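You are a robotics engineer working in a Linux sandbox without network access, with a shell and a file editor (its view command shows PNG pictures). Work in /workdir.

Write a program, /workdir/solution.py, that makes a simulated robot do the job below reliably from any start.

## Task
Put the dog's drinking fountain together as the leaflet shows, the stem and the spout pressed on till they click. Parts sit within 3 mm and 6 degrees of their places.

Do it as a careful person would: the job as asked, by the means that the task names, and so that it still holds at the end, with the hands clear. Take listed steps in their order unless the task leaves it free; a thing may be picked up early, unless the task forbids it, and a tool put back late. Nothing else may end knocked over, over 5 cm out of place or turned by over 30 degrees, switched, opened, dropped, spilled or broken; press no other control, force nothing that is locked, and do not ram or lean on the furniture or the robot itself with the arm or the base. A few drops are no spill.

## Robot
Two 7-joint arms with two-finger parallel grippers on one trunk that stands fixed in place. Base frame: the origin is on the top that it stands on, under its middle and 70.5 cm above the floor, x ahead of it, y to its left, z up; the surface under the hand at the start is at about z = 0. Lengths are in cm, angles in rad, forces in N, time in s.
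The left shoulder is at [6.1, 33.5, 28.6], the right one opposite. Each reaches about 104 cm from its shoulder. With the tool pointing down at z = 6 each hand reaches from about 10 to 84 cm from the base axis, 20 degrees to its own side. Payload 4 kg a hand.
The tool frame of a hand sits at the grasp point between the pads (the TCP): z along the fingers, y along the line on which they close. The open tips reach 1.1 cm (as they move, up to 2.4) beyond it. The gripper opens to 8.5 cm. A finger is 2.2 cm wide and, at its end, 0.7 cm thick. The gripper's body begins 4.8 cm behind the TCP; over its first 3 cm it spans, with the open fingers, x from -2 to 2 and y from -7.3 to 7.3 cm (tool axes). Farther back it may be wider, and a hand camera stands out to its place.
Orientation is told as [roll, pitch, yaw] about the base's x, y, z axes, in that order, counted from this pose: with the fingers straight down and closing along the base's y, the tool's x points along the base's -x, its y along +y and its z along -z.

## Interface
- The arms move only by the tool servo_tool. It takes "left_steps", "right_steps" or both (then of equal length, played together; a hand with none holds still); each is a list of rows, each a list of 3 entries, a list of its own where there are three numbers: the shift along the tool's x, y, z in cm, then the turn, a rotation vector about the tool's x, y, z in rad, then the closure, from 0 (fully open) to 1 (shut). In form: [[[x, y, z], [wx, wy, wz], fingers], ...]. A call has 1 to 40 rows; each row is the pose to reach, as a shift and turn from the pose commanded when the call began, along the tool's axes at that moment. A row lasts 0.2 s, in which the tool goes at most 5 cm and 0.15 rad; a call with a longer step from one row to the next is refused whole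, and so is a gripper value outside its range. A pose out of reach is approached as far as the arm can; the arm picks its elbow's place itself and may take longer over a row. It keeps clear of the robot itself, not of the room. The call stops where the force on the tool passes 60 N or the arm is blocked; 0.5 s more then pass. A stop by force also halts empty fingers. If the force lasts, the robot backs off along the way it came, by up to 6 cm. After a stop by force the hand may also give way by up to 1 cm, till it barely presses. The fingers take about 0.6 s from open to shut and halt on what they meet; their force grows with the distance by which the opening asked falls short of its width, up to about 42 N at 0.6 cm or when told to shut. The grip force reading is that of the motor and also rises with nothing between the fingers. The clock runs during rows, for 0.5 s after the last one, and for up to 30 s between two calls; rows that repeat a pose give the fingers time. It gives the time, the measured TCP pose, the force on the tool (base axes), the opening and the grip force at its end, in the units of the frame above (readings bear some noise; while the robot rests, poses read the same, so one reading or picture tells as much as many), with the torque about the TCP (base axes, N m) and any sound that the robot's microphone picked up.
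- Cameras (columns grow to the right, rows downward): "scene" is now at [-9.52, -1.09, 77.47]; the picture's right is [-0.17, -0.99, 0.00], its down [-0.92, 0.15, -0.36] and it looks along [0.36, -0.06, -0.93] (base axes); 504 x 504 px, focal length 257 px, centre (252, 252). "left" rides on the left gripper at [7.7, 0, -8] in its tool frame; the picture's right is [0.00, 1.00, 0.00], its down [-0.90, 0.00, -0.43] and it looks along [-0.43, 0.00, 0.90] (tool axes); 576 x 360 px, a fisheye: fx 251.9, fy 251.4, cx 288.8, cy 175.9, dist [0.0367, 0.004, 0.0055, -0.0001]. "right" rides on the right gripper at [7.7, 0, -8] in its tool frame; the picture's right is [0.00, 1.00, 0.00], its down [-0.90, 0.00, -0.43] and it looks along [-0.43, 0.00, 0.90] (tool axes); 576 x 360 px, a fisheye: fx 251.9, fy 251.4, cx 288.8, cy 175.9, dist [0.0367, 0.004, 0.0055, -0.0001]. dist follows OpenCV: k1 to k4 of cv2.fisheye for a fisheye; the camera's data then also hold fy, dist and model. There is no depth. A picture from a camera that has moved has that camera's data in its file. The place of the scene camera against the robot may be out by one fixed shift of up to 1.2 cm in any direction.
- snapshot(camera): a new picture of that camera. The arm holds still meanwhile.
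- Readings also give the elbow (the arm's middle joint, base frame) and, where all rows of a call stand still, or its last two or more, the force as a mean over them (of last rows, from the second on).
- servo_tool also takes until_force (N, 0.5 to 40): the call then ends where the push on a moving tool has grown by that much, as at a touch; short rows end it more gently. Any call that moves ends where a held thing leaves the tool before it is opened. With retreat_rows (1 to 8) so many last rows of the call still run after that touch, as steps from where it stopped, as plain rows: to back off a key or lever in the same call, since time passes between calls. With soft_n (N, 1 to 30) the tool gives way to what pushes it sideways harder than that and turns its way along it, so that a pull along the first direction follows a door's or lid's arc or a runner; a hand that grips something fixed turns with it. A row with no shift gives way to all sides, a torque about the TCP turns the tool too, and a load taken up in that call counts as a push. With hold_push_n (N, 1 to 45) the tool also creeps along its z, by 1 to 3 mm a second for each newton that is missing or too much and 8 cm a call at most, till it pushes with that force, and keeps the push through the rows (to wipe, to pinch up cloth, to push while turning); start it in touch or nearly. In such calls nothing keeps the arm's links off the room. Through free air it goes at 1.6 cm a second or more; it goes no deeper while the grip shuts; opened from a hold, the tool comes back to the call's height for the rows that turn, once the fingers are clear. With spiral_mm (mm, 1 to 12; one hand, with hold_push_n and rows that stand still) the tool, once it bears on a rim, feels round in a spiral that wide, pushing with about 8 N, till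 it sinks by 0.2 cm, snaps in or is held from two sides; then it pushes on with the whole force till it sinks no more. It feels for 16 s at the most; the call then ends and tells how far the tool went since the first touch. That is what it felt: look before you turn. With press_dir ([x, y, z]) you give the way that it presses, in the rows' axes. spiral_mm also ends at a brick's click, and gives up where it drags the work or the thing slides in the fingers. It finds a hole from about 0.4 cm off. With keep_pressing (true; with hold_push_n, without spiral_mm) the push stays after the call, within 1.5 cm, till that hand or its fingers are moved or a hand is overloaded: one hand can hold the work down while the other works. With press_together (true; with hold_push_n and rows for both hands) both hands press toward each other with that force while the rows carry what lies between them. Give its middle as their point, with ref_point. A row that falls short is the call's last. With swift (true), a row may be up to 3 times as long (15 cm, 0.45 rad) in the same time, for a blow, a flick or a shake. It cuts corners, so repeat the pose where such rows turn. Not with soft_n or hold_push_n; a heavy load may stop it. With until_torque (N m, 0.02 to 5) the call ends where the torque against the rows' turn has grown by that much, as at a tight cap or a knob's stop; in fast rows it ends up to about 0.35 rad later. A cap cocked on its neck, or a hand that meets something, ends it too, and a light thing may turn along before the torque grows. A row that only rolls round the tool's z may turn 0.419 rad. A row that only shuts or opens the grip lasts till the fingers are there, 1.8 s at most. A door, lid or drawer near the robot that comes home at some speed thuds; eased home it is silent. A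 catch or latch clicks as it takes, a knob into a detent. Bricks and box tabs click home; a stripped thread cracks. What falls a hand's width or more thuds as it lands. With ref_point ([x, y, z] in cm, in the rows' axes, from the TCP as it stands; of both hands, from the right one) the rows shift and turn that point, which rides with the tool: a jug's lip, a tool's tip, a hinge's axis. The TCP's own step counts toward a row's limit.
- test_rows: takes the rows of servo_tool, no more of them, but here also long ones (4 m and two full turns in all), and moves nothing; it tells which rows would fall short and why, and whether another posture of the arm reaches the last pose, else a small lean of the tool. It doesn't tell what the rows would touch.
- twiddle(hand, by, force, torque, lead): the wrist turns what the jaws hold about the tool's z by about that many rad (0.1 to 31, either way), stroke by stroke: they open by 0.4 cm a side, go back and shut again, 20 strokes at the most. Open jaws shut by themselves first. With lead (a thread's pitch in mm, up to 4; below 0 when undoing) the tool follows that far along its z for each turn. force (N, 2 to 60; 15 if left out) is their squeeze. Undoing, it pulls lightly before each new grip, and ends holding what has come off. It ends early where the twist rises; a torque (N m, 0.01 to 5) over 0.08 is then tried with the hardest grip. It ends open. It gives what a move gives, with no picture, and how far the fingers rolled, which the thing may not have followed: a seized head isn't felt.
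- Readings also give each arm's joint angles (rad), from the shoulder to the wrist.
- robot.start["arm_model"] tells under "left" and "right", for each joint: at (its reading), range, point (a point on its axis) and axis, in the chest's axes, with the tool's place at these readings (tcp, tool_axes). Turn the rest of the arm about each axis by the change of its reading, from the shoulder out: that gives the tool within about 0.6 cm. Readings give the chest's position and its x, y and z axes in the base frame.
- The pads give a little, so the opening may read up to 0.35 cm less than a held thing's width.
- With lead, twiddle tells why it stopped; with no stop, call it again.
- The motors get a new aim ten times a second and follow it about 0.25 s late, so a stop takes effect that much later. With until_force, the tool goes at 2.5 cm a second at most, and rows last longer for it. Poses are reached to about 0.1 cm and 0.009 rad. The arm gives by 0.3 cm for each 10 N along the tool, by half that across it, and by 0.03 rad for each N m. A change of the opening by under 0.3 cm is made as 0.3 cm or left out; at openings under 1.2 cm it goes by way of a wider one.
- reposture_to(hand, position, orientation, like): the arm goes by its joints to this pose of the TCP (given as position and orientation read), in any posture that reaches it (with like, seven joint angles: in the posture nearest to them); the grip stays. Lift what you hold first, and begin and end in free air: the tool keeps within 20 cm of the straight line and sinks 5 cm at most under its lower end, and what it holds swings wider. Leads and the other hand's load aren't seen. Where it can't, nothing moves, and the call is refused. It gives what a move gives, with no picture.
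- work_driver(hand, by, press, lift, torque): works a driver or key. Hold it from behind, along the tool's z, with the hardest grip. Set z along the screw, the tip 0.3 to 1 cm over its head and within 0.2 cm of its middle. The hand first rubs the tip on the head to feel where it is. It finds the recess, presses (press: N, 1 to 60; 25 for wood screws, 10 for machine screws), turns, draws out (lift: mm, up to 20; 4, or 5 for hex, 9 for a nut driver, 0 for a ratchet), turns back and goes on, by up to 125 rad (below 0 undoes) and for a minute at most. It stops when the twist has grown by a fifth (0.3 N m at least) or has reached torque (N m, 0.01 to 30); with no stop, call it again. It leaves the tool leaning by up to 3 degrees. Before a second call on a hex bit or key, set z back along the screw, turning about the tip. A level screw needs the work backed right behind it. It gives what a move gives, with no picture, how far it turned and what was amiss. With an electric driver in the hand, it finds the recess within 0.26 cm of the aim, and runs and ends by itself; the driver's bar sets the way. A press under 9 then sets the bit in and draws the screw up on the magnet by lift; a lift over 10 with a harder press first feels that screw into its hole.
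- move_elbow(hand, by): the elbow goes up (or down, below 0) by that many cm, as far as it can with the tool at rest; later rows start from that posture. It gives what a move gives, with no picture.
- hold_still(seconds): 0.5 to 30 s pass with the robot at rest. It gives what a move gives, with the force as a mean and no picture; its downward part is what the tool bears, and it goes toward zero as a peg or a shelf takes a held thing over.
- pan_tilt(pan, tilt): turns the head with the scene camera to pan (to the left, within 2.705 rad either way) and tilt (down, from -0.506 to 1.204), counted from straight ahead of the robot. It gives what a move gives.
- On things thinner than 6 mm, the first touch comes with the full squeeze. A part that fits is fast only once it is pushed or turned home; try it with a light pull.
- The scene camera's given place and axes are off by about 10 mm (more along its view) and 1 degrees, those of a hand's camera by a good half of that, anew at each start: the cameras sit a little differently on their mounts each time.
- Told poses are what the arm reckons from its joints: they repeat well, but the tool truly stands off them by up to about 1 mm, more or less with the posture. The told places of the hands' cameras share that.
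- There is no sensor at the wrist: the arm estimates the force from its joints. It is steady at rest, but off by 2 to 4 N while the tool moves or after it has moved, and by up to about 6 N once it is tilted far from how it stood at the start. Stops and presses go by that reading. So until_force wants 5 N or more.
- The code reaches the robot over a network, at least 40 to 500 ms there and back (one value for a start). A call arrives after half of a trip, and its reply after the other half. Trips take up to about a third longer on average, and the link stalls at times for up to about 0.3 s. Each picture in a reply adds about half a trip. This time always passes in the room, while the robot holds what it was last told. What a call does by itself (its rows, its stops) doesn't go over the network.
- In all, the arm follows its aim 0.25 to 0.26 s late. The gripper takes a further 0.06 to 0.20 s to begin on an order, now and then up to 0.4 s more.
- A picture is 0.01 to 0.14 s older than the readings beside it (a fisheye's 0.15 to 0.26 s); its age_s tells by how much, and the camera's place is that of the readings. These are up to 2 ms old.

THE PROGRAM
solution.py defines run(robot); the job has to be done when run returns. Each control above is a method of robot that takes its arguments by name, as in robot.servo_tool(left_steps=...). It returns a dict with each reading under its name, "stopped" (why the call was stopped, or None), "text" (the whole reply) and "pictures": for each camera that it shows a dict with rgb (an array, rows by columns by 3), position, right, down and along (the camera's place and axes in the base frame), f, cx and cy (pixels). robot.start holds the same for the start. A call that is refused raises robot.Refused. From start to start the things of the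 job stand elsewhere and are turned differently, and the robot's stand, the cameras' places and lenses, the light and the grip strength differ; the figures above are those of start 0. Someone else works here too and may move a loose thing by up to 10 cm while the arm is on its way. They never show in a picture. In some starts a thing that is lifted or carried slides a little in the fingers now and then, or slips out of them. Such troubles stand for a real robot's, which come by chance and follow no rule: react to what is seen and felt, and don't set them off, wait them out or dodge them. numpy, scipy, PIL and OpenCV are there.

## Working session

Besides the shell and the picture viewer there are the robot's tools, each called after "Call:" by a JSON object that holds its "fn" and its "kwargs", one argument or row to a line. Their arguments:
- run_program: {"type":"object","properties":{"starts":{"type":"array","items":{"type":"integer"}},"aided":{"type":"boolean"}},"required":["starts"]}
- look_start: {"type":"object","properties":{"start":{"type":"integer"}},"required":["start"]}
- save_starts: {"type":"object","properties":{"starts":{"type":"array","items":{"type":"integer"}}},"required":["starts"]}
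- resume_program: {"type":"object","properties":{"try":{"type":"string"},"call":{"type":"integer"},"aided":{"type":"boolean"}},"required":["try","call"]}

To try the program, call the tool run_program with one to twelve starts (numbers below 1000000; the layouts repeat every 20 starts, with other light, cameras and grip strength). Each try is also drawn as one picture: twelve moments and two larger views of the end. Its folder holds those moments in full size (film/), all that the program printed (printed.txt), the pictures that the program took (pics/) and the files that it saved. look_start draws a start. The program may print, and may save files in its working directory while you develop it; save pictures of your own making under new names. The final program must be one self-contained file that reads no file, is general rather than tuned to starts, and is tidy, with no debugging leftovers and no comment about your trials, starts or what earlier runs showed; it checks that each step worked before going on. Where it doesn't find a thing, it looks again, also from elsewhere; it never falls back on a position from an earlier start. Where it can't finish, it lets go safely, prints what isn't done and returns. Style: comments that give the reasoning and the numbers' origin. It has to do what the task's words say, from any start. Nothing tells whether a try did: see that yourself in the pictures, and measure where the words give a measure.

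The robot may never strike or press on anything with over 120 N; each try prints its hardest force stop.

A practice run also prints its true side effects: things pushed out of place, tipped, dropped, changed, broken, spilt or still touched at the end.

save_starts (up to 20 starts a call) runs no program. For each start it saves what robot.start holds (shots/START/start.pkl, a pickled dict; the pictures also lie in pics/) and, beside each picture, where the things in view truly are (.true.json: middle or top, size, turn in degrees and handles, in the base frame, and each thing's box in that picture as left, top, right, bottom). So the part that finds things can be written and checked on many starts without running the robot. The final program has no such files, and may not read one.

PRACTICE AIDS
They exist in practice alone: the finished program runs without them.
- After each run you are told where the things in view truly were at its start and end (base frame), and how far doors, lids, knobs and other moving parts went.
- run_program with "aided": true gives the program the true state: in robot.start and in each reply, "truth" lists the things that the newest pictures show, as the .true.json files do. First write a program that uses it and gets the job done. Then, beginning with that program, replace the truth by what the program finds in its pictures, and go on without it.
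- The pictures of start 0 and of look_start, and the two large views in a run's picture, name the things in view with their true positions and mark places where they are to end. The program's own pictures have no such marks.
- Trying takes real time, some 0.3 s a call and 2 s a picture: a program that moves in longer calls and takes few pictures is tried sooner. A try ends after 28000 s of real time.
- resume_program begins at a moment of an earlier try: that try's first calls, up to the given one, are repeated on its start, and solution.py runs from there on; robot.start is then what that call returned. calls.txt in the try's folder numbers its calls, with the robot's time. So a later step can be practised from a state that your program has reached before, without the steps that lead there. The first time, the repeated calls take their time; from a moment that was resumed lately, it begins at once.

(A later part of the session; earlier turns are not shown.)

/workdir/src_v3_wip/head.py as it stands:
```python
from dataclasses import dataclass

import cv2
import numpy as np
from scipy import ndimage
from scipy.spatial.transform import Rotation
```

```bash
cd /workdir && cat src/head.py src/a_geometry.py src/b_vision.py
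```

```text
from contextlib import suppress
from dataclasses import dataclass

import cv2
import numpy as np
from scipy.spatial.transform import Rotation
# ---------------------------------------------------------------- poses

X, Y, UP = np.eye(3)
FINGERS_DOWN = np.diag([-1.0, 1.0, -1.0])


def pose(position, axes=None):
    """A 4x4 pose."""
    T = np.eye(4)
    T[:3, 3] = position
    if axes is not None:
        T[:3, :3] = axes
    return T


def apply(T, points):
    return points @ T[:3, :3].T + T[:3, 3]


def turn(vector):
    return Rotation.from_rotvec(vector).as_matrix()


def standing(xy, z, yaw=0.0):
    """The pose of an upright part whose foot is at height z."""
    return pose([xy[0], xy[1], z], turn(yaw * UP))


def nudged(T, x):
    """T shifted by x[:3] and turned by x[3:] about its own origin, both in the outer axes."""
    return pose(T[:3, 3] + x[:3], turn(x[3:6]) @ T[:3, :3])


def shifted(T, by):
    return pose(T[:3, 3] + by, T[:3, :3])


def raised(T, by):
    return shifted(T, UP * by)


def turned_about(T, point, axes):
    """T turned about one of its own points."""
    centre = apply(T, point)
    return pose(centre + axes @ (T[:3, 3] - centre), axes @ T[:3, :3])


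def tool_axes(yaw, lean=0.0):
    """Fingers down, the wrist leaning by `lean` toward the direction `yaw`, away from the camera."""
    return turn(yaw * UP) @ turn([0.0, lean, 0.0]) @ FINGERS_DOWN


def yaw_of(T):
    return np.arctan2(T[1, 0], T[0, 0])


def hand_yaw(tool):
    """The yaw of tool_axes, read from the jaws' line, which stays level however the hand leans."""
    return np.arctan2(-tool[0, 1], tool[1, 1])


def hand_lean(tool):
    return np.arctan2(tool[2, 0], -tool[2, 2])


def tilt_of(T):
    return np.arccos(np.clip(T[2, 2], -1, 1))


def wrap(angle, period=2 * np.pi):
    return (angle + period / 2) % period - period / 2


def heading(yaw):
    return np.array([np.cos(yaw), np.sin(yaw), 0.0])


def apart(a, b):
    """The level distance between two poses."""
    return np.linalg.norm(a[:2, 3] - b[:2, 3])


def second(pair):
    return pair[1]


def tip_reach(opening):
    """How far the fingertips stand beyond the TCP: 1.1 cm open, 2.4 cm shut, on a 5.7 cm link."""
    return 1.1 + 0.96 * (np.sqrt(5.7 ** 2 - (opening / 2 - 0.55) ** 2) - 4.32)


# ---------------------------------------------------------------- shapes

# A cue weighs red, green and blue so that it is higher inside an edge than outside it.
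# ANY takes a colour step of either sign: bare steel and shading have no fixed one.
LIGHT, DARK = (0.5, 0.0, 0.5), (-0.33, -0.33, -0.33)
BLUE, TEAL, ANY = (0.0, -1.5, 1.5), (-1.0, 1.0, 0.0), (0.0, 0.0, 0.0)


class Shape:
    """A part's edges and solids, in cm from the middle of its foot, z along its axis.

    tubes: (x, inner radius, outer radius, z from, z to), the solids that hide what is behind them
    boxes: (low corner, high corner), likewise
    rims:  (x, radius, z, +1 for a top or -1 for a bottom, cue), used where they are the outline
    marks: (x, radius, z, +1 or -1, cue), circles on a face, used wherever that face shows
    bands: like marks, on a wall, used where it faces the camera; the sign points away from the band
    walls: (radius, z from, z to, cue), the two straight sides of a cylinder's outline
    lines: (from, to, outward, cue), straight edges
    black: whether it is darker than anything around
    """

    def __init__(self, tubes=(), boxes=(), walls=(), lines=(), black=False, **circles):
        self.tubes, self.boxes, self.walls, self.lines, self.black = tubes, boxes, walls, lines, black
        self.circles = [(kind, *circle) for kind, listed in circles.items() for circle in listed]
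        hull = [self.radials(radius) * radius + [x, 0, z]
                for x, _, radius, z0, z1 in tubes for z in np.linspace(z0, z1, int(z1 - z0) + 2)]
        hull += [np.mgrid[0:1:4j, 0:1:4j, 0:1:4j].reshape(3, -1).T * np.subtract(high, low) + low for low, high in boxes]
        self.hull = np.vstack(hull or [[0, 0, 0]])   # points on its outside
        self.middle = UP * self.hull[:, 2].max() / 2

    @staticmethod
    def radials(radius, density=5):
        angle = np.linspace(0, 2 * np.pi, int(density * (radius + 1.5)), endpoint=False)
        return np.column_stack([np.cos(angle), np.sin(angle), 0 * angle])

    def span(self, T):
        """The heights of its lowest and highest point at pose T."""
        heights = apply(T, self.hull)[:, 2]
        return heights.min(), heights.max()

    def edges(self, eye):
        """Rows of point, tangent, outward direction and cue that show to a camera at `eye`."""
        rows = []

        def add(outline, *columns):
            rows.append(np.hstack(np.broadcast_arrays(*map(np.atleast_2d, (*columns, [outline] * 3)))))

        for kind, x, radius, z, face, cue in self.circles:
            radial = self.radials(radius, 14)
            points = radial * radius + [x, 0, z]
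            face_shows = face * (eye[2] - z) > 0
            facing = ((eye - points) * radial).sum(1) / np.linalg.norm(eye - points, axis=1)
            keep, outward = {"rims": ((facing > 0) != face_shows, radial + face * UP),
                             "marks": (face_shows, radial),
                             "bands": (facing > 0.6, 0 * radial + face * UP)}[kind]
            keep = np.broadcast_to(keep, len(points))
            add(kind == "rims", points[keep], np.cross(UP, radial[keep]), outward[keep], cue)
        for radius, z0, z1, cue in self.walls:
            away = np.hypot(eye[0], eye[1])
            if away > 1.5 * radius:
                for side in (-1, 1):
                    radial = heading(np.arctan2(eye[1], eye[0]) + side * np.arccos(radius / away))
                    add(True, radial * radius + np.arange(z0 + 0.15, z1, 0.3)[:, None] * UP, UP, radial, cue)
        for a, b, outward, cue in self.lines:
            a, b = np.array(a, float), np.array(b, float)
            count = max(3, int(np.linalg.norm(b - a) / 0.25))
            add(False, a + (b - a) * ((np.arange(count) + 0.5) / count)[:, None], b - a, outward, cue)
        rows = np.vstack(rows)
        points, outline = rows[:, :3], rows[:, 12] > 0
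        # An outline against the part's own body has no contrast.
        return rows[~self.hides(points, eye, -0.12) & ~(outline & self.hides(points, 2 * points - eye, -0.12)), :12]

    def hides(self, points, eye, grow):
        """Which points have a solid, grown by `grow`, between them and the eye."""
        way = eye - points
        way = np.where(abs(way) < 1e-9, 1e-9, way)
        hidden = np.zeros(len(points), bool)
        for x, inner, outer, z0, z1 in self.tubes:
            ends = np.sort((np.array([z0 - grow, z1 + grow]) - points[:, 2:]) / way[:, 2:], axis=1)
            ends = np.clip(ends, 0, 1)
            flat, step = points[:, :2] - [x, 0], way[:, :2]
            closest = np.clip(-(flat * step).sum(1) / (step * step).sum(1), ends[:, 0], ends[:, 1])
            radii = [np.linalg.norm(flat + step * t[:, None], axis=1) for t in (closest, *ends.T)]
            hidden |= ((ends[:, 0] < ends[:, 1]) & (radii[0] < outer + grow)
                       & (np.maximum(radii[1], radii[2]) > inner - grow))
        for low, high in self.boxes:
            a, b = (np.array(low) - grow - points) / way, (np.array(high) + grow - points) / way
            hidden |= np.maximum(np.minimum(a, b).max(1), 0) < np.minimum(np.maximum(a, b).min(1), 1)
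        return hidden


def mirrored(lines):
    """The straight edges of one quarter, repeated in all four."""
    flips = [np.array([x, y, 1]) for x in (1, -1) for y in (1, -1)]
    return [(a * f, b * f, outward * f, cue) for a, b, outward, cue in lines for f in flips]


# All sizes were measured on the parts, by fitting circles to hand-camera pictures from many sides.
BASIN = Shape(tubes=[(0, 9.5, 9.8, 0, 6.9)], rims=[(0, 9.87, 6.97, 1, TEAL)])
SEAT = Shape(tubes=[(0, 2.0, 2.6, 0, 1.25)], marks=[(0, 2.59, 1.25, 1, LIGHT)])
LEDGES = Shape(lines=mirrored([
    ((7.1, 0, 5.2), (7.1, 1.5, 5.2), (-1, 0, 0), ANY),
    ((8.4, 0, 5.2), (8.4, 1.5, 5.2), (1, 0, 0), LIGHT),
    ((7.2, 2.1, 6.55), (8.8, 2.1, 6.55), (0, 1, 1), LIGHT),
    ((7.2, 1.6, 5.2), (8.3, 1.6, 5.2), (0, 1, 0), ANY),
    ((7.1, 2.1, 2.0), (7.1, 2.1, 6.3), (0, 1, 0), ANY)]))
LEDGE_BLOCKS = Shape(boxes=[((x, y0, z0), (x + 2.4, y1, z1)) for x in (7.1, -9.5)
                            for y0, y1, z0, z1 in ((-2.1, 2.1, 0, 5.1), (-2.1, -1.7, 5.1, 6.55), (1.7, 2.1, 5.1, 6.55))])
PUMP = Shape(
    tubes=[(0, 0, 2.0, 0, 3.2), (0, 0, 0.55, 3.2, 4.6)],
    rims=[(0, 2.0, 3.18, 1, DARK), (0, 2.0, 0.1, -1, DARK), (0, 0.5, 4.55, 1, DARK)],
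    marks=[(0, 0.55, 4.45, 1, ANY)],
    bands=[(0, 2.0, 2.37, 1, LIGHT), (0, 2.0, 1.03, -1, LIGHT)],
    walls=[(1.97, 0, 3.2, DARK), (0.55, 3.2, 4.5, DARK)],
    black=True)
SLEEVE = Shape(
    tubes=[(0, 2.1, 2.9, 0, 2.4)],
    rims=[(0, 2.89, 2.31, 1, BLUE), (0, 2.88, 0.1, -1, BLUE)],
    marks=[(0, 2.09, 2.24, 1, DARK), (0, 2.09, 0.16, -1, DARK)],
    walls=[(2.9, 0, 2.4, BLUE)])
STEM = Shape(
    tubes=[(0, 0, 0.92, 0, 8.4), (0, 0, 1.15, 0, 0.9)],
    rims=[(0, 0.9, 8.36, 1, LIGHT), (0, 1.14, 0.05, -1, LIGHT), (0, 1.14, 0.9, 1, LIGHT)],
    marks=[(0, 0.59, 8.45, 1, DARK), (0, 0.59, 0.0, -1, DARK)],
    walls=[(0.9, 1.0, 8.2, LIGHT), (1.14, 0, 0.9, LIGHT)])
CUP_X = 4.2
HOLDER = Shape(
    tubes=[(0, 0.99, 1.57, 0, 3.0)] + [(x, 0, 2.6, 0, 1.3) for x in (CUP_X, -CUP_X)],
    boxes=[((-8.6, -1.5, 0), (-6.5, 1.5, 0.8)), ((6.5, -1.5, 0), (8.6, 1.5, 0.8))],
    rims=[(x, 2.62, z, face, LIGHT) for x in (CUP_X, -CUP_X) for z, face in ((1.22, 1), (0.15, -1))],
    marks=[(0, 0.99, 2.96, 1, DARK), (0, 1.57, 2.96, 1, LIGHT)],
    lines=mirrored([((6.7, 1.5, 0.8), (8.5, 1.5, 0.8), (0, 1, 0), LIGHT),
                    ((8.6, 0, 0.8), (8.6, 1.4, 0.8), (1, 0, 0), LIGHT)]))
FILTER = Shape(
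    tubes=[(0, 0, 2.1, 0, 2.2)],
    rims=[(0, 2.09, 2.06, 1, DARK), (0, 2.09, 0.1, -1, DARK)],
    marks=[(0, 1.75, 2.2, 1, LIGHT), (0, 0.33, 2.2, 1, DARK)],
    walls=[(2.09, 0, 2.2, DARK)])
DISH = Shape(
    tubes=[(0, 0.97, 1.6, 0, 2.6), (0, 1.6, 6.0, 0, 0.3), (0, 6.0, 7.4, 0.6, 1.1)],
    marks=[(0, 0.97, 2.57, 1, DARK), (0, 1.6, 2.52, 1, ANY), (0, 5.95, 0.28, 1, ANY), (0, 7.5, 1.18, 1, ANY)])
SPOUT = Shape(
    tubes=[(0, 0, 1.5, 0, 1.6), (0, 0, 2.2, 1.6, 2.35), (0, 0, 1.5, 2.35, 2.75), (0, 0, 0.4, 2.75, 3.1)],
    rims=[(0, 2.19, 2.26, 1, BLUE), (0, 2.17, 1.54, -1, BLUE), (0, 1.52, 0.1, -1, BLUE)],
    marks=[(0, 0.27, 3.1, 1, DARK), (0, 0.97, 0.05, -1, DARK), (0, 1.48, 0.05, -1, ANY)],
    walls=[(1.5, 0, 1.5, BLUE), (2.2, 1.5, 2.3, BLUE)])


def gripper(opening):
    """The hand in the tool frame: boxes for pads, links and palm, and the pads' light side strips."""
    y, tip = opening / 2, tip_reach(opening)
    top, end = tip - 3.78, tip - 0.35
    boxes, lines = [((-2.2, -4, -12), (2.2, 4, -5))], []
    for s in (1, -1):
        for x, y0, y1, z0, z1 in ((1.1, y, y + 1.4, tip - 4.1, tip - 0.3), (2.0, 0.6 * y, 7.5, -12, tip - 4.1)):
            boxes.append(((-x, min(s * y0, s * y1), z0), (x, max(s * y0, s * y1), z1)))
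        near, far = s * (y + 0.125), s * (y + 0.645)
        lines += [((1.1, near, top + 0.1), (1.1, near, end - 0.2), (0, -s, 0), LIGHT),
                  ((1.1, far, top + 0.1), (1.1, far, end - 1.4), (0, s, 0), LIGHT),
                  ((1.1, near + s * 0.1, top), (1.1, far - s * 0.1, top), (0, 0, -1), LIGHT),
                  ((1.1, near + s * 0.1, end), (1.1, far - s * 0.1, end), (0, 0, 1), ANY)]
    return Shape(boxes=boxes), Shape(lines=lines)


def hand_boxes(opening):
    """The room that the hand takes, as low and high corners in the tool frame.

    First the fingertips, fingers and links of both sides, then the body, the wrist and the camera.
    """
    y, tip = opening / 2, tip_reach(opening)
    sides = ((1.1, 0.9, tip - 1.5, tip), (1.1, 1.4, tip - 4.1, tip - 1.5), (2.0, 2.6, -4.8, tip - 4.1))
    boxes = [((-x, inner, z0), (x, inner + thick, z1)) for x, thick, z0, z1 in sides for inner in (y, -y - thick)]
    boxes += [((x0, -half, z0), (x1, half, z1)) for x0, x1, half, z0, z1 in (
        (-2, 2, 6.4 + 0.22 * y, -7.8, -4.8), (-4, 4, 6, -12, -7.8), (-4.5, 4.5, 4.5, -35, -12),
        (4, 9.5, 1.5, -13, -7.3), (3, 7.5, 4.7, -18, -13.5))]
    return np.array(boxes)


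def hand_corners(tool, opening):
    """The corners of hand_boxes in the base frame, box by box."""
    boxes = hand_boxes(opening)
    return apply(tool, np.where(np.indices((2, 2, 2)).reshape(3, -1).T, boxes[:, :1], boxes[:, 1:]))
# ---------------------------------------------------------------- seeing

# The hand camera's told place in the tool frame; its true place is `mount`, found at each start.
TOLD_MOUNT = pose([7.7, 0.0, -8.0], np.array([[0, -0.9024, -0.431], [1, 0, 0], [0, -0.431, 0.9024]]))
EDGE_STEP = 0.035   # a colour step of this share of the brightness counts as an edge; grain gives a third of it
FEW_POINTS = 25     # fewer edge points than this fit nearly anything
GOOD_FIT = 0.7      # a part in plain view shows 0.8 to 1 of its edge points, a look-alike up to about 0.6
FAIR_FIT = 0.5      # enough where the part is expected, and partly in shadow or against the dark fingers


class View:
    """One picture of a hand's fisheye camera."""

    def __init__(self, picture, mount, opening):
        axes = np.column_stack([picture["right"], picture["down"], picture["along"]])
        told = pose(picture["position"], Rotation.from_matrix(axes).as_matrix())
        self.tool = told @ np.linalg.inv(TOLD_MOUNT)
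        self.mount = mount
        self.hand, self.strips = gripper(opening)
        self.focal = np.array([picture["f"], picture["fy"]])
        self.centre = np.array([picture["cx"], picture["cy"]])
        self.lens = np.array([*picture["dist"][::-1], 1.0])
        self.rgb = np.asarray(picture["rgb"], np.float32)
        self.sharp = cv2.GaussianBlur(self.rgb, (0, 0), 0.6)
        self.soft = cv2.GaussianBlur(self.rgb, (0, 0), 1.2)

    @property
    def camera(self):
        return self.tool @ self.mount

    def pixels(self, points):
        """Pixels of points that are given in the camera's frame."""
        off_axis = np.hypot(points[..., 0], points[..., 1]) + 1e-9
        angle = np.arctan2(off_axis, points[..., 2])
        scale = angle * np.polyval(self.lens, angle * angle) / off_axis
        return points[..., :2] * scale[..., None] * self.focal + self.centre

    def project(self, points):
        return self.pixels(apply(np.linalg.inv(self.camera), points))

    def covers(self, pixels):
        """Inside the frame and the lens's circle of light (290 px), with room for an edge search."""
        size = np.array(self.rgb.shape[1::-1])
        return (((pixels > 5) & (pixels < size - 6)).all(-1)
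                & (np.linalg.norm(pixels - self.centre, axis=-1) < 275))

    def in_sight(self, points, others=()):
        """Which points (base frame) are in the picture and not behind the hand or the others."""
        seen = self.covers(self.project(points))
        for shape, T in ((self.hand, self.tool), *others):
            inverse = np.linalg.inv(T)
            seen &= ~shape.hides(apply(inverse, points), apply(inverse, self.camera[:3, 3]), 0.1)
        return seen

    def edges(self, shape, T, others=()):
        """The edge rows of a shape at pose T that should show."""
        eye = apply(np.linalg.inv(T), self.camera[:3, 3])
        rows = shape.edges(eye)
        return rows if shape is self.strips else rows[self.in_sight(apply(T, rows[:, :3]), others)]

    def trace(self, rows, poses):
        """Pixels and outward normals of edge rows, for one pose or a stack of poses."""
        M = np.linalg.inv(self.camera) @ poses
        turned = [rows[:, i:i + 3] @ np.swapaxes(M[..., :3, :3], -1, -2) for i in (0, 3, 6)]
        points = turned[0] + M[..., None, :3, 3]
        pixels = self.pixels(points)
        along, outward = (self.pixels(points + 0.01 * d) - pixels for d in turned[1:])
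        normal = along[..., ::-1] * [1, -1] / (np.linalg.norm(along, axis=-1, keepdims=True) + 1e-12)
        return pixels, normal * np.sign((normal * outward).sum(-1, keepdims=True))

    @staticmethod
    def sample(image, pixels):
        return cv2.remap(image, pixels.astype(np.float32), None, cv2.INTER_LINEAR, borderMode=cv2.BORDER_REPLICATE)

    def contrast(self, image, pixels, normals, cues):
        """The step of the cue across each pixel, as a share of the brightness there."""
        inner, outer = self.sample(image, pixels - normals), self.sample(image, pixels + normals)
        step = inner - outer
        step = np.where(cues.any(-1), (step * cues).sum(-1), 0.58 * np.linalg.norm(step, axis=-1))
        return step, step / ((inner + outer).mean(-1) / 2 + 40)

    def snap_to_edges(self, rows, T, window):
        """The strongest fitting edge within `window` px of each row: its pixel, the normal, and if there is one."""
        pixels, normals = self.trace(rows, T)
        # The shapes are good to half a millimetre, which is more than a pixel from close by.
        window *= max(1, 22 / np.linalg.norm(T[:3, 3] - self.camera[:3, 3]))
        offsets = 0.5 * np.arange(-round(2 * window) - 1, round(2 * window) + 2)
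        track = pixels[:, None] + normals[:, None] * offsets[:, None]
        step, share = self.contrast(self.sharp, track, normals[:, None], rows[:, None, 9:])
        before, here, after = step[:, :-2], step[:, 1:-1], step[:, 2:]
        peak = (here >= before) & (here > after) & (share[:, 1:-1] > EDGE_STEP)
        best = np.argmax(peak * here * np.exp(-(offsets[1:-1] / window) ** 2), axis=1)
        at = np.arange(len(rows)), best
        fraction = 0.5 * (before[at] - after[at]) / np.minimum(before[at] - 2 * here[at] + after[at], -1e-6)
        offset = offsets[1:-1][best] + 0.5 * np.clip(fraction, -1, 1)
        return pixels + normals * offset[:, None], normals, peak[at]

    def scores(self, shape, poses, others=()):
        """For a stack of nearby poses: the sum of their edges' strengths, over the third that clutter gives."""
        rows = self.edges(shape, poses[len(poses) // 2], others)
        if len(rows) < FEW_POINTS:
            return np.zeros(len(poses))
        some = rows[::1 + len(rows) // 60]
        _, share = self.contrast(self.soft, *self.trace(some, poses), some[:, 9:])
        return (np.tanh(share / (3 * EDGE_STEP)).mean(1) - 0.33) * len(rows)

    def matches(self, shape, T, others=()):
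        """For each edge point that should show: whether the picture has an edge within a pixel or so."""
        rows = self.edges(shape, T, others)
        return self.snap_to_edges(rows, T, 1.0)[2] if len(rows) >= FEW_POINTS else np.zeros(FEW_POINTS, bool)

    def brightness(self, shape, T):
        """Of a shape's middle, as a share of the picture's."""
        core = self.project(apply(T, shape.middle + 0.6 * (shape.hull - shape.middle)))
        return np.median(self.sample(self.soft, core[None])) / np.median(self.soft[60:300:4, 120:456:4])


@dataclass
class Fit:
    pose: np.ndarray
    support: float    # the share of its edge points that the pictures confirm
    evidence: float   # their number, less those expected by chance: it ranks poses that show unlike detail


def judge(views, shape, T, others=()):
    found = np.concatenate([view.matches(shape, T, others) for view in views])
    # The empty seat has the pump's outline, but is at least 0.7 as bright as the picture, the pump at most 0.6.
    found &= not shape.black or min(view.brightness(shape, T) for view in views) < 0.65
    return Fit(T, found.mean(), found.sum() - FAIR_FIT * len(found))


def ranked(fits):
    return sorted(fits, key=lambda found: -found.evidence)


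def best_of(views, shape, poses, others=()):
    """Of a stack of nearby poses, the one whose edges lie best on the pictures', and its score."""
    scores = sum(view.scores(shape, poses, others) for view in views)
    return poses[np.argmax(scores) if scores.any() else len(poses) // 2], scores.max()


def adjust(sightings, spread, windows=(4, 3, 2, 1.5)):
    """Robust least squares on edges, from x = 0 with the prior standard deviations `spread`.

    sightings(x) lists (view, shape, pose, others); it may also set the views' mounts from x.
    """
    spread = np.asarray(spread, float)
    x, free = np.zeros(len(spread)), np.flatnonzero(spread)
    for window in windows:
        matches = []
        for view, shape, T, others in sightings(x):
            rows = view.edges(shape, T, others)
            if len(rows):
                pixels, normals, found = view.snap_to_edges(rows, T, window)
                matches.append((rows[found, :3], pixels[found], normals[found]))
            else:
                matches.append((np.zeros((0, 3)), np.zeros((0, 2)), np.zeros((0, 2))))

        def misfit(y):
            return np.concatenate([((view.project(apply(T, points)) - pixels) * normals).sum(1)
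                                   for (view, _, T, _), (points, pixels, normals) in zip(sightings(y), matches)])

        for _ in range(3):
            error = misfit(x)
            slopes = np.column_stack([(misfit(x + 1e-4 * np.eye(len(x))[i]) - error) / 1e-4 for i in free])
            # Neighbouring edge points err alike, so each counts as if it were good to 1 px only.
            weights = 1 / (1 + (error / (0.3 * window)) ** 2)
            prior = 1 / spread[free] ** 2
            x[free] -= np.linalg.solve(slopes.T @ (slopes * weights[:, None]) + np.diag(prior),
                                       slopes.T @ (weights * error) + prior * x[free])
    return x


def grid(T, directions, reach, step):
    """Poses round T on a line or a square grid, along one or two directions."""
    count = int(np.ceil(reach / step))
    steps = np.indices([2 * count + 1] * len(directions)).reshape(len(directions), -1).T - count
    poses = np.tile(T, (len(steps), 1, 1))
    poses[:, :3, 3] += step * steps @ np.array(directions)
    return poses


def slide(view, shape, guess, reach, others=()):
    """The best pose within `reach` of the guess on its level, in steps of 2.5 px, and its score."""
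    step = np.linalg.norm(guess[:3, 3] - view.camera[:3, 3]) / 100
    return best_of([view], shape, grid(guess, (X, Y), reach, step), others)


def fit(views, shape, guess, spread, reach=0.0, others=()):
    """A shape's pose near `guess`: a level search within `reach`, then least squares about its middle."""
    if reach:
        guess, _ = slide(views[0], shape, guess, reach, others)

    def at(x):
        return shifted(turned_about(guess, shape.middle, turn(x[3:])), x[:3])

    windows = (6, 4, 3, 2, 1.5)[len(views) == 1:]
    x = adjust(lambda x: [(view, shape, at(x), others) for view in views], spread, windows)
    return judge(views, shape, at(x), others)


def distinct(scored, shape, count):
    """The best few poses of (pose, score) pairs, leaving out near repeats."""
    def ends(T):
        return apply(T, np.array([0 * UP, 2 * shape.middle]))

    kept = []
    for T, _ in sorted(scored, key=second, reverse=True):
        if len(kept) < count and all(abs(ends(T) - ends(other)).max() > 1 for other in kept):
            kept.append(T)
    return kept


def search(view, shape, rests, spread, others=(), within=21):
    """Fits of a shape, in any of its resting poses, anywhere under the camera; the best first.

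    The outline changes with the direction of view, so the ground is searched tile by tile.
    """
    tiles = [T[:3, 3] for T in grid(np.eye(4), (X, Y), within, 7) if np.linalg.norm(T[:3, 3]) < within + 2]
    below = view.camera[:3, 3] * [1, 1, 0]
    rough = [max((slide(view, shape, shifted(rest, below + tile), 3.5, others) for rest in rests), key=second)
             for tile in tiles]
    return ranked(fit([view], shape, T, spread, others=others) for T in distinct(rough, shape, 6))


def explore(views, shape, rough, most_tilt, others=()):
    """The pose of a part that lies any way round near `rough`, from pictures taken from several places.

    Hundreds of turns are tried. Each is placed in the first picture, then moved along that line
    of sight until the others agree; later rounds try smaller turns round the best ones.
    """
    chance = np.random.default_rng(0)
    best, tried = [pose(apply(rough, shape.middle) - shape.middle)], []
    for wobble, reach, count in ((None, 3.0, 300), (0.3, 1.5, 200), (0.1, 0.7, 100)):
        for i in range(count):
            if wobble:
                axes = turn(chance.normal(0, wobble, 3))
            else:
                tilt = np.arccos(chance.uniform(np.cos(most_tilt), 1))
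                axes = turn(UP * chance.uniform(0, 2 * np.pi)) @ turn(Y * tilt) @ turn(UP * chance.uniform(0, 2 * np.pi))
            T, _ = slide(views[0], shape, turned_about(best[i % len(best)], shape.middle, axes), reach, others)
            sight = apply(T, shape.middle) - views[0].camera[:3, 3]
            T, score = best_of(views, shape, grid(T, [sight / np.linalg.norm(sight)], 1.5 * reach, 0.25), others)
            tried.append((T, score if shape.span(T)[0] > -0.7 else -np.inf))   # nothing lies under the table
        best = distinct(tried, shape, 6)
    # The two ends of a part look much alike, so each is also tried end for end.
    best += [turned_about(T, shape.middle, turn(np.pi * T[:3, 0])) for T in best[:2] if most_tilt > np.pi / 2]
    return ranked(fit(views, shape, T, [0.5] * 3 + [0.2] * 3, others=others) for T in best)[0]
```

```bash
cd /workdir && cat src/c_arm.py src/d_plan.py
```

```text
# ---------------------------------------------------------------- moving

OPEN = 8.53
CRUISE = 19.0   # with the TCP at this height the fingertips pass 2 cm over the finished fountain


class Trouble(Exception):
    """A step didn't work; it may be tried again."""


class Arm:
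    """One arm with its gripper and camera.

    Poses are in the base frame, shifted so that this arm's camera sees the table at z = 0.
    """

    def __init__(self, robot, side):
        self.robot, self.side = robot, side
        self.out = 1 if side == "left" else -1   # the sign of y on its own side
        self.shoulder = np.array([6.1, 33.5 * self.out, 28.6])
        self.mount = TOLD_MOUNT
        self.height_shift = 0.0
        self.reading_shift = np.zeros(3)
        self.snapped = False
        self.read(robot.start)
        self.closure = float(np.clip(1 - self.opening / OPEN, 0, 1))

    def read(self, reply):
        axes = Rotation.from_euler("xyz", reply[self.side + "_orientation"]).as_matrix() @ FINGERS_DOWN
        self.told = pose(reply[self.side + "_position"], axes)
        self.opening = reply[self.side + "_width"]
        self.force = np.array(reply[self.side + "_force"])
        self.elbow = np.array(reply[self.side + "_elbow"])
        self.joints = np.array(reply[self.side + "_joint angles"])
        self.stopped = reply["stopped"]
        self.listen(reply)

    def listen(self, reply):
        self.snapped |= any(line.startswith("heard") and ("snap" in line or "click" in line)
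                            for line in reply["text"].splitlines())

    @property
    def tool(self):
        return shifted(self.told, self.reading_shift + UP * self.height_shift)

    def look(self):
        reply = self.robot.snapshot(camera=self.side)
        self.listen(reply)
        view = View(reply["pictures"][self.side], self.mount, self.opening)
        # The TCP reading and the camera's told place differ by a steady millimetre or so.
        self.reading_shift = view.tool[:3, 3] - self.told[:3, 3]
        view.tool = raised(view.tool, self.height_shift)
        return view

    def look_down(self, xy, height, yaws=np.arange(-1.5, 1.6, 0.5)):
        """A picture from straight over xy, with the TCP at this height. Some lean aims the camera more nearly down."""
        turns = [tool_axes(yaw, lean) for yaw in yaws for lean in (0.18, 0.35, 0.5)]
        goal = min((pose([*(xy - (axes @ TOLD_MOUNT[:3, 3])[:2]), height], axes) for axes in turns), key=self.effort)
        self.travel(goal, max(height, CRUISE) if apart(goal, self.tool) > 12 else height, within=0.6)
        return self.look()

    def wait(self, seconds):
        self.read(self.robot.hold_still(seconds=seconds))

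    def rows_through(self, poses):
        steps = np.linalg.inv(self.tool) @ np.array(poses)
        return [[step[:3, 3].tolist(), Rotation.from_matrix(step[:3, :3]).as_rotvec().tolist(), self.closure]
                for step in steps]

    def play(self, poses, **options):
        """Through the poses, until one of the robot's stops ends it.

        The stop for a lost part also comes falsely with a light grip, so pictures decide that.
        """
        while poses:
            self.read(self.robot.servo_tool(**{self.side + "_steps": self.rows_through(poses[:40])}, **options))
            if self.stopped and "left the tool" in self.stopped and "hold_push_n" not in options:
                poses = poses[np.argmin([np.linalg.norm((T - self.tool) * [20, 20, 20, 1]) for T in poses[:40]]):]
            else:
                poses = [] if self.stopped else poses[40:]

    @staticmethod
    def way(start, goal, step):
        """Poses along a straight line. The yaw never passes behind the robot, where the wrist's range ends."""
        yaws = [hand_yaw(start), hand_yaw(goal)]
        rests = [turn(-yaw * UP) @ T[:3, :3] for yaw, T in zip(yaws, (start, goal))]
        lean = Rotation.from_matrix(rests[1] @ rests[0].T).as_rotvec()
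        shift, swing = goal[:3, 3] - start[:3, 3], yaws[1] - yaws[0]
        count = int(max(np.linalg.norm(shift) / step, np.hypot(swing, np.linalg.norm(lean)) / 0.13)) + 1
        return [pose(start[:3, 3] + shift * t, turn((yaws[0] + swing * t) * UP) @ turn(lean * t) @ rests[0])
                for t in np.arange(1, count + 1) / count]

    def go(self, *goals, step=3.5, within=0.3):
        """Through free air to each goal in turn, and then closer if it ends more than `within` off."""
        for _ in range(3):
            poses = []
            for goal in goals:
                poses += self.way(poses[-1] if poses else self.tool, goal, step)
            poses.append(poses[-1])   # one row of rest, since pictures are a quarter second old
            self.play(poses)
            if self.stopped:
                raise Trouble(f"the {self.side} arm {self.stopped}")
            goals = goals[-1:]
            miss = np.linalg.inv(self.tool) @ goals[0]
            off, askew = np.linalg.norm(miss[:3, 3]), Rotation.from_matrix(miss[:3, :3]).magnitude()
            if off < within and askew < 0.012:
                return
        if off > 0.5 or askew > 0.05:
            raise Trouble(f"the {self.side} arm falls {off:.1f} cm short")

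    def travel(self, goal, height, within=0.3):
        """Straight up until the TCP is at `height`, across, and straight down to the goal."""
        corners = [raised(T, height - T[2, 3]) for T in (self.tool, goal) if T[2, 3] < height - 0.3]
        self.go(*corners, goal, within=within)

    def rise(self, by):
        """Straight up, with no aim: after a touch the arm stands off the pose that it was told."""
        self.play(self.way(self.tool, raised(self.tool, by), 2.0))

    def feel_to(self, goal, force):
        """Slowly to the goal, or until something pushes back. Tells whether something did."""
        self.play(self.way(self.tool, goal, 0.45), until_force=force)
        return self.stopped is not None

    def press(self, force, seconds=1.4, **options):
        """Push straight down with this force, however the tool leans."""
        down = (-self.tool[2, :3]).tolist()
        self.play([self.tool] * round(seconds / 0.2), hold_push_n=force, press_dir=down, **options)

    def set_opening(self, opening, now=True):
        self.closure = float(np.clip(1 - opening / OPEN, 0, 1))
        if now:
            self.play([self.tool] * 3)

    def wound(self):
        """The elbow wanders as the hand moves. Past the top it winds the shoulder into its stop."""
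        return self.joints[1] < 0.15 or not 0.15 < self.swing() < 1.3

    def unwind(self):
        """Into the posture with the elbow outward, in which the wrist's range covers the whole job."""
        self.rise(max(35 - self.tool[2, 3], 0))
        self.set_opening(OPEN, now=False)
        like = [-0.6, 0.6, -1.2, 1.6, 0.6, 1.6, 2.2]
        with suppress(self.robot.Refused):
            self.read(self.robot.reposture_to(hand=self.side, position=[36, 34 * self.out, 32],
                                              orientation=[0, 0, 0.3 * self.out], like=like))

    def park(self):
        """Up and out to its own side, where it leaves the table to the other arm. Near enough will do."""
        if self.wound():
            self.unwind()
        if self.out * self.tool[1, 3] < 45 or self.tool[2, 3] < 26:
            with suppress(Trouble):
                self.travel(pose([32, 50 * self.out, 29], tool_axes(0.3 * self.out, 0.2)), 24, within=1.0)

    def elbow_at(self, T, swing):
        """The elbow's place for a pose, swung outward from its highest place; None if out of reach.

        From the arm's model: the links are 42.1, 31.4 and 31 cm long, and the elbow's range lets
        the wrist be 24.3 to 73.5 cm from the shoulder.
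        """
        axis = T[:3, 3] - 31 * T[:3, 2] - self.shoulder
        span = np.linalg.norm(axis)
        if not 24 < span < 73:
            return None
        axis /= span
        along = (42.1 ** 2 - 31.4 ** 2 + span ** 2) / (2 * span)
        top = UP - axis * axis[2]
        top *= np.sqrt(42.1 ** 2 - along ** 2) / np.linalg.norm(top)
        return self.shoulder + axis * along + turn(-self.out * swing * axis) @ top

    def swing(self):
        """How far the elbow is swung outward now."""
        places = [(swing, self.elbow_at(self.tool, swing)) for swing in np.arange(-1.5, 1.5, 0.05)]
        return min(((swing, np.linalg.norm(place - self.elbow)) for swing, place in places if place is not None),
                   key=second, default=(0, 0))[0]

    def strain(self, T):
        """How far the elbow has to swing outward for a pose; inf if it is out of reach.

        The wrist bends by 2.04 rad, and the hand's roll ends 0.09 rad before the camera faces
        the elbow. Each limit is given some margin here.
        """
        wrist = T[:3, 3] - 31 * T[:3, 2]
        if 25.6 < np.linalg.norm(wrist - self.shoulder) < 71:
            for swing in np.arange(0, 0.9, 0.1):
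                x, y, z = (self.elbow_at(T, swing) - wrist) @ T[:3, :3] / 31.4
                if np.arccos(-z) < 1.95 and (self.out * np.arctan2(y, x) - 0.25) % (2 * np.pi) < 4:
                    return swing
        return np.inf

    def effort(self, T):
        """A cost for a pose that is reached from above; inf if it can't be.

        An upright, unturned hand is best. The leaflet, which rises behind the parts by 1.4 cm
        for each cm, and the things at the table's right end are given a wide berth.
        """
        yaw, lean = hand_yaw(T), hand_lean(T)
        if abs(yaw) > 2.1 or not -0.65 < lean < 1.4 or (strain := self.strain(T)) == np.inf:
            return np.inf
        strain = max(strain, self.strain(raised(T, max(CRUISE + 4 - T[2, 3], 0))))
        x, y, z = hand_corners(T, OPEN).reshape(-1, 3).T
        trespass = max(0, np.minimum(x - 38 - z / 1.4, y + 10).max(), np.minimum(-54 - y, 22 - z).max())
        return abs(lean) + 0.1 * abs(yaw) + 0.3 * strain + 0.5 * trespass
# ---------------------------------------------------------------- the parts and how to hold them

TRAY = 0.4   # height of the trays' floors
ROOM = 1.6   # the jaws open by this much more than a part's width
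LEFT_TRAY, RIGHT_TRAY = (26, 25), (26, -37)   # where to look first


@dataclass(eq=False)
class Part:
    name: str
    shape: Shape
    tray: tuple
    width: float          # where it is gripped
    grip: float           # height of the grip above its foot
    entry: float          # height of its foot where it first meets its mate
    seat: float           # height of its foot when it is home
    clicks: bool = False
    soft: bool = False

    @property
    def swivels(self):
        """All parts but the holder are round, and their turn about their own axis doesn't show."""
        return self.shape is HOLDER

    @property
    def flat(self):
        """The wide parts don't come to rest on their sides."""
        return self.shape in (HOLDER, DISH)

    @property
    def drop(self):
        """Flattened by the jaws, the foam would bind on the pump: it is only started on it, and slides down the rest."""
        return 1.6 if self.soft else 0.0

    def level_spread(self, cm):
        """The freedom of a fit that keeps the part's height and tilt."""
        return [cm, cm, 0, 0, 0, 0.2 * cm * self.swivels]

    def rests(self, z, fallen=False):
        """Poses over the origin in which it may rest at height z: upright, or also askew, lying and upside down."""
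        angles = [(0, yaw) for yaw in (np.arange(-180, 0, 7.5) if self.swivels else [0])]
        if fallen:
            angles += [(25, yaw) for yaw in range(0, 360, 10 if self.swivels else 60)]
        if fallen and not self.flat:
            angles += [(90, yaw) for yaw in range(0, 360, 15 if self.shape is STEM else 30)] + [(180, 0)]
        turns = Rotation.from_euler("yz", angles, degrees=True).as_matrix()
        poses = [turned_about(np.eye(4), self.shape.middle, axes) for axes in turns]
        return [raised(T, z - self.shape.span(T)[0]) for T in poses]


# In the leaflet's order; its first picture is the basin, which stays where it stands.
# The fingertips end 0.8 cm under the grip: above the seat ring and the cups' rims.
PARTS = [
    Part("pump", PUMP, LEFT_TRAY, 4.0, 2.3, 1.4, 0.8),
    Part("foam sleeve", SLEEVE, LEFT_TRAY, 5.8, 1.4, 5.4, 1.6, soft=True),
    Part("stem", STEM, LEFT_TRAY, 1.84, 3.5, 5.4, 4.2, clicks=True),
    Part("filter holder", HOLDER, LEFT_TRAY, 3.14, 2.0, 12.7, 5.2),
    Part("first filter", FILTER, RIGHT_TRAY, 4.2, 1.8, 6.5, 5.6),
    Part("second filter", FILTER, RIGHT_TRAY, 4.2, 1.8, 6.5, 5.6),
    Part("dish", DISH, RIGHT_TRAY, 3.2, 1.6, 12.7, 8.2),
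    Part("spout", SPOUT, LEFT_TRAY, 4.4, 1.7, 12.7, 11.3, clicks=True),
]


def outsides(things):
    """Points on the things, and 3 cm under those: the hand comes from above, so it can't get under anything."""
    points = np.vstack([apply(T, shape.hull) for shape, T in things])
    return np.vstack([points, points - 3 * UP])


def crowding(tool, opening, points):
    """A cost for a hand within 1.5 cm of the points or as low as the trays' rims (2.4 cm); inf if it touches."""
    boxes = hand_boxes(opening)
    local = apply(np.linalg.inv(tool), points)
    gaps = np.array([np.maximum(low - local, local - high).max(1).min() for low, high in boxes])
    lowest = hand_corners(tool, opening)[4:, :, 2].min()   # of all but the fingers
    if gaps.min() < 0 or lowest < 1:
        return np.inf
    return 0.2 * (np.maximum(1.5 - gaps, 0) ** 2).sum() + max(0, 3.2 - lowest)


def grips(part, T):
    """(tool pose, cost) for each grip with the jaws square to the axis of a part that lies any way round."""
    axis, floor = T[:3, 2], part.shape.span(T)[0]
    first = yaw_of(T) if part.swivels else np.arctan2(axis[1], axis[0])
    for yaw in wrap(first + np.radians(np.arange(0, 360, 15))):
        jaws = heading(yaw + np.pi / 2)
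        roll = np.arcsin(np.clip(jaws @ axis, -1, 1))
        # The holder is taken across its hub; the fingers fit between the cups up to 20 degrees off square.
        askew = abs(jaws @ T[:3, 0]) * part.swivels
        if abs(roll) > 0.3 or askew > 0.3:
            continue
        square = turn(np.cross(axis, jaws) * roll / np.cos(roll))
        for lean in np.arange(-0.6, 0.8, 0.075):
            axes = square @ tool_axes(yaw, lean)
            # A slanting pad's corner reaches up to 1.1 cm nearer the foot; the grip moves up by part of that.
            point = apply(T, UP * (part.grip + 0.7 * abs(axes[:, 0] @ axis)))
            tool = pose(point - axes[:, 2] * (tip_reach(part.width) - 0.8), axes)
            tips = min(hand_corners(tool, part.width + more)[:2, :, 2].min() for more in (0, ROOM))
            yield raised(tool, max(0, floor + 0.2 - tips)), 2 * abs(roll) + 1.2 * askew


def deliveries(arm, part, held, place, points, tilt=0.0):
    """(part's pose, cost) for each way to bring a held part to a place, tilted about the jaws' line if need be.

    held: the part's pose in the tool frame
    """
    to_tool = np.linalg.inv(held)
    for spin in (0, np.pi) if part.swivels else np.arange(-2, 2.1, 0.25) - hand_yaw(place @ to_tool):
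        T = place @ standing((0, 0), 0, spin)
        if tilt:
            T = turned_about(T, part.shape.middle, turn(tilt * (T @ to_tool)[:3, 1]))
            T = raised(T, place[2, 3] - part.shape.span(T)[0])
        cost = arm.effort(T @ to_tool)
        if cost < np.inf:
            yield T, cost + crowding(T @ to_tool, part.width + ROOM, points)


def cheapest(options):
    """Of (thing, cost) pairs the one with the least cost, or (None, inf)."""
    return min([(None, np.inf), *options], key=second)
```

```bash
cd /workdir && sed -n 1,290p src/e_job.py
```

```text
# ---------------------------------------------------------------- the job

class Failure(Exception):
    """The job can't go on."""


def rough_mount(view):
    """The camera's place on the hand from the pads' strips alone. It is told to within about 1.5 cm."""
    right, down, along = view.camera[:3, :3].T
    tool, _ = max((best_of([view], view.strips, grid(shifted(view.tool, depth * along), (right, down), 1.8, 0.09))
                   for depth in np.arange(-1.8, 1.9, 0.3)), key=second)
    first = np.linalg.inv(tool) @ view.camera

    def sightings(x):
        view.mount = first @ pose(x[:3], turn(x[3:6]))
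        return [(view, view.strips, view.tool, ())]

    sightings(adjust(sightings, [0.5] * 3 + [0.007] * 3))
    return view.mount


def calibrate(views, basin):
    """Find how the camera sits on the hand, from the pads' strips and several views of the basin.

    The strips tie the camera to the fingers; the basin, seen from places far apart, settles
    its aim and the table's height. Each view may be off by the arm's own millimetre.
    Returns the basin's pose as this arm sees it, or None if the views don't agree.
    """
    first = views[0].mount

    def sightings(x):
        found = []
        for view, own in zip(views, x[9:].reshape(-1, 3)):
            view.mount = first @ pose(x[:3], turn(x[3:6]))
            T = shifted(basin, x[6:9] + own)
            found += [(view, view.strips, view.tool, ()), (view, BASIN, T, ()), (view, SEAT, T, [(BASIN, T)])]
        return found

    x = adjust(sightings, [0.5] * 3 + [0.01] * 3 + [1, 1, 0.1] + [0.06] * 3 * len(views), (10, 8, 6, 4, 3, 2, 1.5))
    agree = all(view.matches(shape, T).mean() > GOOD_FIT for view, shape, T, _ in sightings(x) if shape is not SEAT)
    return shifted(basin, x[6:9]) if agree else None


class Job:
    def __init__(self, robot):
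        self.robot = robot
        self.arms = [Arm(robot, "right"), Arm(robot, "left")]
        self.sighted = []      # the arms whose cameras are calibrated
        self.basin = None      # its pose, with x along the ledges
        self.seen = {}         # loose part -> where it was last seen
        self.spots = {}        # part -> where it stood before it was first gripped
        self.placed = {}       # part -> its pose in the basin's frame
        self.clicked = set()
        self.load = None       # (arm, part, its pose in the tool frame) while one is held

    def note(self, *what):
        pass

    def use(self, arm):
        """Get this arm ready; the other one makes room."""
        for other in self.arms:
            if other is not arm:
                other.park()
        if arm.wound():
            arm.unwind()
        return arm

    def arm_for(self, y):
        """The arm on that side of the basin, unless its camera is of no use."""
        return self.use(max(self.sighted, key=lambda arm: arm.out * (y - self.basin[1, 3])))

    def built(self):
        """The basin and what is in it, as (shape, pose)."""
        return ([(shape, self.basin) for shape in (BASIN, SEAT, LEDGE_BLOCKS)]
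                + [(part.shape, self.basin @ T) for part, T in self.placed.items()])

    def around(self, part):
        """All that is known besides this part, as (shape, pose)."""
        return self.built() + [(other.shape, T) for other, T in self.seen.items() if other is not part]

    def skyline(self, part):
        """The height to be cleared with this part; at least that of the stem on its peg."""
        return max(8.9, *(shape.span(T)[1] for shape, T in self.around(part)))

    def home(self, part):
        """The part's place, by what is in the basin already."""
        poses = dict(self.built())
        if part.shape is FILTER:
            end = -1 if FILTER in poses else 1
            return standing(apply(poses[HOLDER], end * CUP_X * X), part.seat, yaw_of(self.basin))
        return standing(poses.get(STEM, poses.get(PUMP, self.basin))[:2, 3], part.seat, yaw_of(self.basin))

    def is_home(self, part, T):
        """Once a part is down in its seat, the fit holds it closer than the 3 mm and 6 degrees allowed.

        So it is the height and the tilt that tell; pictures give those to 0.2 cm and 2 degrees.
        """
        home = self.home(part)
        return (apart(T, home) < 0.45 and -0.5 < T[2, 3] - part.seat < 0.3 and tilt_of(T) < 0.09
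                and abs(wrap(yaw_of(T) - yaw_of(home), np.pi)) * part.swivels < 0.09)

    # ---- the basin

    def prepare(self, arm):
        """Find the basin with this arm's camera and calibrate the camera on it. Tells whether that worked."""
        self.use(arm)
        for x, y in ((27, 2), (27, 2), (33, 16), (27, -12)):
            with suppress(Trouble):
                arm.set_opening(OPEN, now=False)
                views = [arm.look_down((x, arm.out * y), 26)]
                arm.mount = rough_mount(views[0])
                rough = search(views[0], BASIN, [np.eye(4)], [1, 1, 0.3, 0, 0, 0])[0]
                if rough.support < GOOD_FIT:
                    continue
                for height, yaw, opening in ((24, 1.4 * arm.out, 2.5), (14, 0, OPEN)):
                    arm.set_opening(opening, now=False)
                    views.append(arm.look_down(rough.pose[:2, 3], height, [yaw]))
                basin = calibrate(views, standing(rough.pose[:2, 3], 0))
                self.note("calib", None, arm, views, basin)
                if basin is not None:
                    arm.mount = views[0].mount
                    arm.height_shift -= basin[2, 3]
                    self.basin = standing(basin[:2, 3], 0, -np.pi / 2)
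                    self.survey(arm)
                    return True
        return False

    def survey(self, arm):
        """Find the basin and its turn afresh, once two looks agree that it stands still."""
        for shift in (0, 0, 0, 8, -8, 0):
            view = arm.look_down(self.basin[:2, 3] + [0, shift], 22)
            others = [(self.load[1].shape, view.tool @ self.load[2])] if self.load else []
            rim = search(view, BASIN, [np.eye(4)], [1, 1, 0.05, 0, 0, 0], others, within=14)[0]
            still = apart(rim.pose, self.basin) < 0.3
            if rim.support > FAIR_FIT:
                self.basin = standing(rim.pose[:2, 3], 0, yaw_of(self.basin))
                if still:
                    # The ledges show the turn until the holder lies in them.
                    shape, z = next(((HOLDER, part.seat) for part in self.placed if part.swivels), (LEDGES, 0))
                    others.append((BASIN, self.basin))
                    turns = [standing(rim.pose[:2, 3], z, yaw_of(self.basin) + yaw)
                             for yaw in np.radians(np.arange(-90, 90, 1.5))]
                    T, _ = max((best_of([view], shape, T[None], others) for T in turns), key=second)
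                    found = fit([view], shape, T, [0, 0, 0, 0, 0, 0.05], others=others)
                    self.basin = raised(found.pose, -z)
                    self.note("basin", None, view, self.basin, found.support)
                    return
            arm.wait(1.5)
        raise Trouble("the basin isn't found")

    def follow_basin(self, arm, view, other):
        """Update the basin's place from its rim. Tells whether someone has moved it."""
        before = self.basin
        rim = fit([view], BASIN, before, [0.3, 0.3, 0.1, 0, 0, 0], 0.8, [other, *self.built()[1:]])
        self.note("basin", None, view, rim.pose, rim.support)
        # The two arms' reckonings of it differ by up to 0.4 cm.
        if rim.support > GOOD_FIT and apart(rim.pose, before) < 0.6:
            self.basin = standing(rim.pose[:2, 3], 0, yaw_of(before))
        else:
            print("the basin doesn't show where it was; looking for it")
            self.survey(arm)
        return apart(self.basin, before) >= 0.6

    # ---- finding a part

    def take_stock(self, view, wanted=None):
        """Note which loose parts stand upright under the camera, and return their fits.

        The dark round parts and the sleeve's hole look much alike, so a place that is claimed
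        twice goes to the part with more evidence.
        """
        claims, stock = [], {}
        for part in PARTS[len(self.placed):]:
            last = self.seen.get(part, standing(part.tray, TRAY))
            if part is wanted or apart(last, view.camera) < 21:
                near = fit([view], part.shape, last, part.level_spread(1), 1.0, self.built())
                if part in self.seen and near.support > FAIR_FIT:
                    claims.append((part, near))
                if part not in self.seen or near.support < GOOD_FIT:
                    claims += [(part, found) for found in
                               search(view, part.shape, part.rests(TRAY), part.level_spread(1), self.built())
                               if found.support > GOOD_FIT]
        for part, found in sorted(claims, key=lambda claim: -claim[1].evidence):
            if part not in stock and all(apart(found.pose, other.pose) > 2.5 for other in stock.values()):
                stock[part] = found
                self.seen = {other: T for other, T in self.seen.items() if apart(found.pose, T) > 2.5}
                self.seen[part] = found.pose
                self.note("spot", part, view, found.pose, found.support)
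        return stock

    def suspects(self, view, part, mirages):
        """The one or two likeliest poses of the part in a wide view. A mirage is given up after two looks."""
        def fresh(found):
            return (found.support > FAIR_FIT and sum(apart(found.pose, T) < 1.5 for T in mirages) < 2
                    and all(apart(found.pose, T) > 2.5 for other, T in self.seen.items() if other is not part))

        upright = self.take_stock(view, part).get(part)
        if upright and upright.support > GOOD_FIT and fresh(upright):
            return [upright.pose]
        spread, others = [1, 1, 0.5, 0.2, 0.2, 0.2], self.around(part)
        fits = search(view, part.shape, part.rests(TRAY, fallen=True), spread, others)
        if apart(view.camera, self.basin) < 5:
            # It may have come down on what is built.
            for z in np.arange(3.1, part.entry + 1, 2.7):
                fits += search(view, part.shape, part.rests(z, fallen=True), spread, others, within=9)
        return distinct([(found.pose, found.evidence) for found in fits if fresh(found)], part.shape, 2)

    def find(self, part):
        """Look for the part over its tray, in the basin, over the other tray and then all round.

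        Returns the arm that found it and its pose.
        """
        places = [part.tray, part.tray, self.basin[:2, 3], LEFT_TRAY if part.tray is RIGHT_TRAY else RIGHT_TRAY]
        places += [(x, y) for y in sorted((-45, -22, 0, 22, 45), key=lambda y: abs(y - part.tray[1])) for x in (19, 33)]
        mirages = []
        for place in places:
            with suppress(Trouble):
                arm = self.arm_for(place[1])
                arm.set_opening(OPEN, now=False)
                for rough in self.suspects(arm.look_down(place, 24), part, mirages):
                    mirages.append(rough)
                    if (T := self.examine(arm, part, rough)) is not None:
                        return arm, T
        raise Failure(f"the {part.name} isn't found")

    def examine(self, arm, part, rough):
        """The part's pose from close views round `rough`, or None if they don't show it."""
        shape, middle = part.shape, apply(rough, part.shape.middle)[:2]
        height = max(14, max(self.skyline(part), shape.span(rough)[1]) + 3.2)
        arm.set_opening(OPEN, now=False)
        slanting, above = (arm.look_down(middle + offset, height) for offset in ([-6, 3], 0))
        in_basin = np.linalg.inv(self.basin) @ rough
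        if apart(rough, self.basin) < 7 and self.follow_basin(arm, above, (shape, rough)):
            return self.examine(arm, part, self.basin @ in_basin)
        views, others, spread = [above, slanting], self.around(part), [0.4] * 3 + [0.08] * 3
        found = fit(views, shape, rough, spread, 1.0, others)
        self.note("close", part, above, found.pose, found.support)
        if found.support > FAIR_FIT and self.is_home(part, found.pose):
            level = part.seat
        elif part in self.clicked:
            # Pulling at it again would lift out all that hangs on it.
            print(f"the {part.name} has clicked, though the pictures don't show it well")
            return self.home(part)
        else:
            # One that has been in the fingers may have fallen, and may lie any way round.
            if found.support < GOOD_FIT or part in self.spots:
                views.append(arm.look_down(middle + [-3, -7], height))
                found = ranked([fit(views, shape, found.pose, spread, others=others),
                                explore(views, shape, rough, 1.0 if part.flat else np.pi, others)])[0]
                self.note("explore", part, above, found.pose, found.support)
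            if found.support < GOOD_FIT:
                return None
            if tilt_of(found.pose) > 0.09:
                return found.pose
            level = TRAY if abs(found.pose[2, 3] - TRAY) < 0.3 else found.pose[2, 3]
        # An upright part is placed best from straight above, with its height known.
        T = standing(apply(found.pose, shape.middle), level, yaw_of(found.pose))
        return fit([above], shape, T, part.level_spread(0.1), others=others).pose

    # ---- taking a part

    def seating(self, arm, part, held):
        """The best pose of the held part at its place, and its cost."""
        return cheapest(deliveries(arm, part, held, raised(self.home(part), part.drop), outsides(self.around(part))))

    def setting_down(self, arm, part, held):
        """The best pose in which to let the held part go on a vacant spot of the trays, and its cost.

        A squat part rocks upright from 0.4 rad, the stem only from next to none. Where the hand
        can't turn that far, the part is laid on its side with its top away from the shoulder:
        the wrist needs room on that side to stand it up with the next grip.
        """
        tilts = [0] if part.flat or part.shape is STEM else [0, 0.2, -0.2, 0.4, -0.4]
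        tilts += [] if part.flat else [np.pi / 2, -np.pi / 2]
        points, options = outsides(self.around(part)), []
        for owner, spot in self.spots.items():
            # The stem's own spot has the peg on it.
            vacant = all(apart(spot, T) > 5 for other, T in self.seen.items() if other is not part)
            if vacant and owner.shape is not STEM and (owner is part or not part.flat):
                away = (spot[:3, 3] - arm.shoulder) * [1, 1, 0]
                options += [(T, cost + 2 * abs(tilt) - T[:3, 2] @ away / np.linalg.norm(away) * (abs(tilt) > 1))
                            for tilt in tilts for T, cost in deliveries(arm, part, held, spot, points, tilt)]
        return cheapest(options)

    def plan_grip(self, finder, part, T, tried):
        """The arm and the tool's pose for a grip that is clear of other things and lets the part be put in.

        Where there is none, one that lets it be set down better. Grips like those tried before are shunned.
        """
        points, onward, options = outsides(self.around(part) + [(part.shape, T)]), {}, []
```

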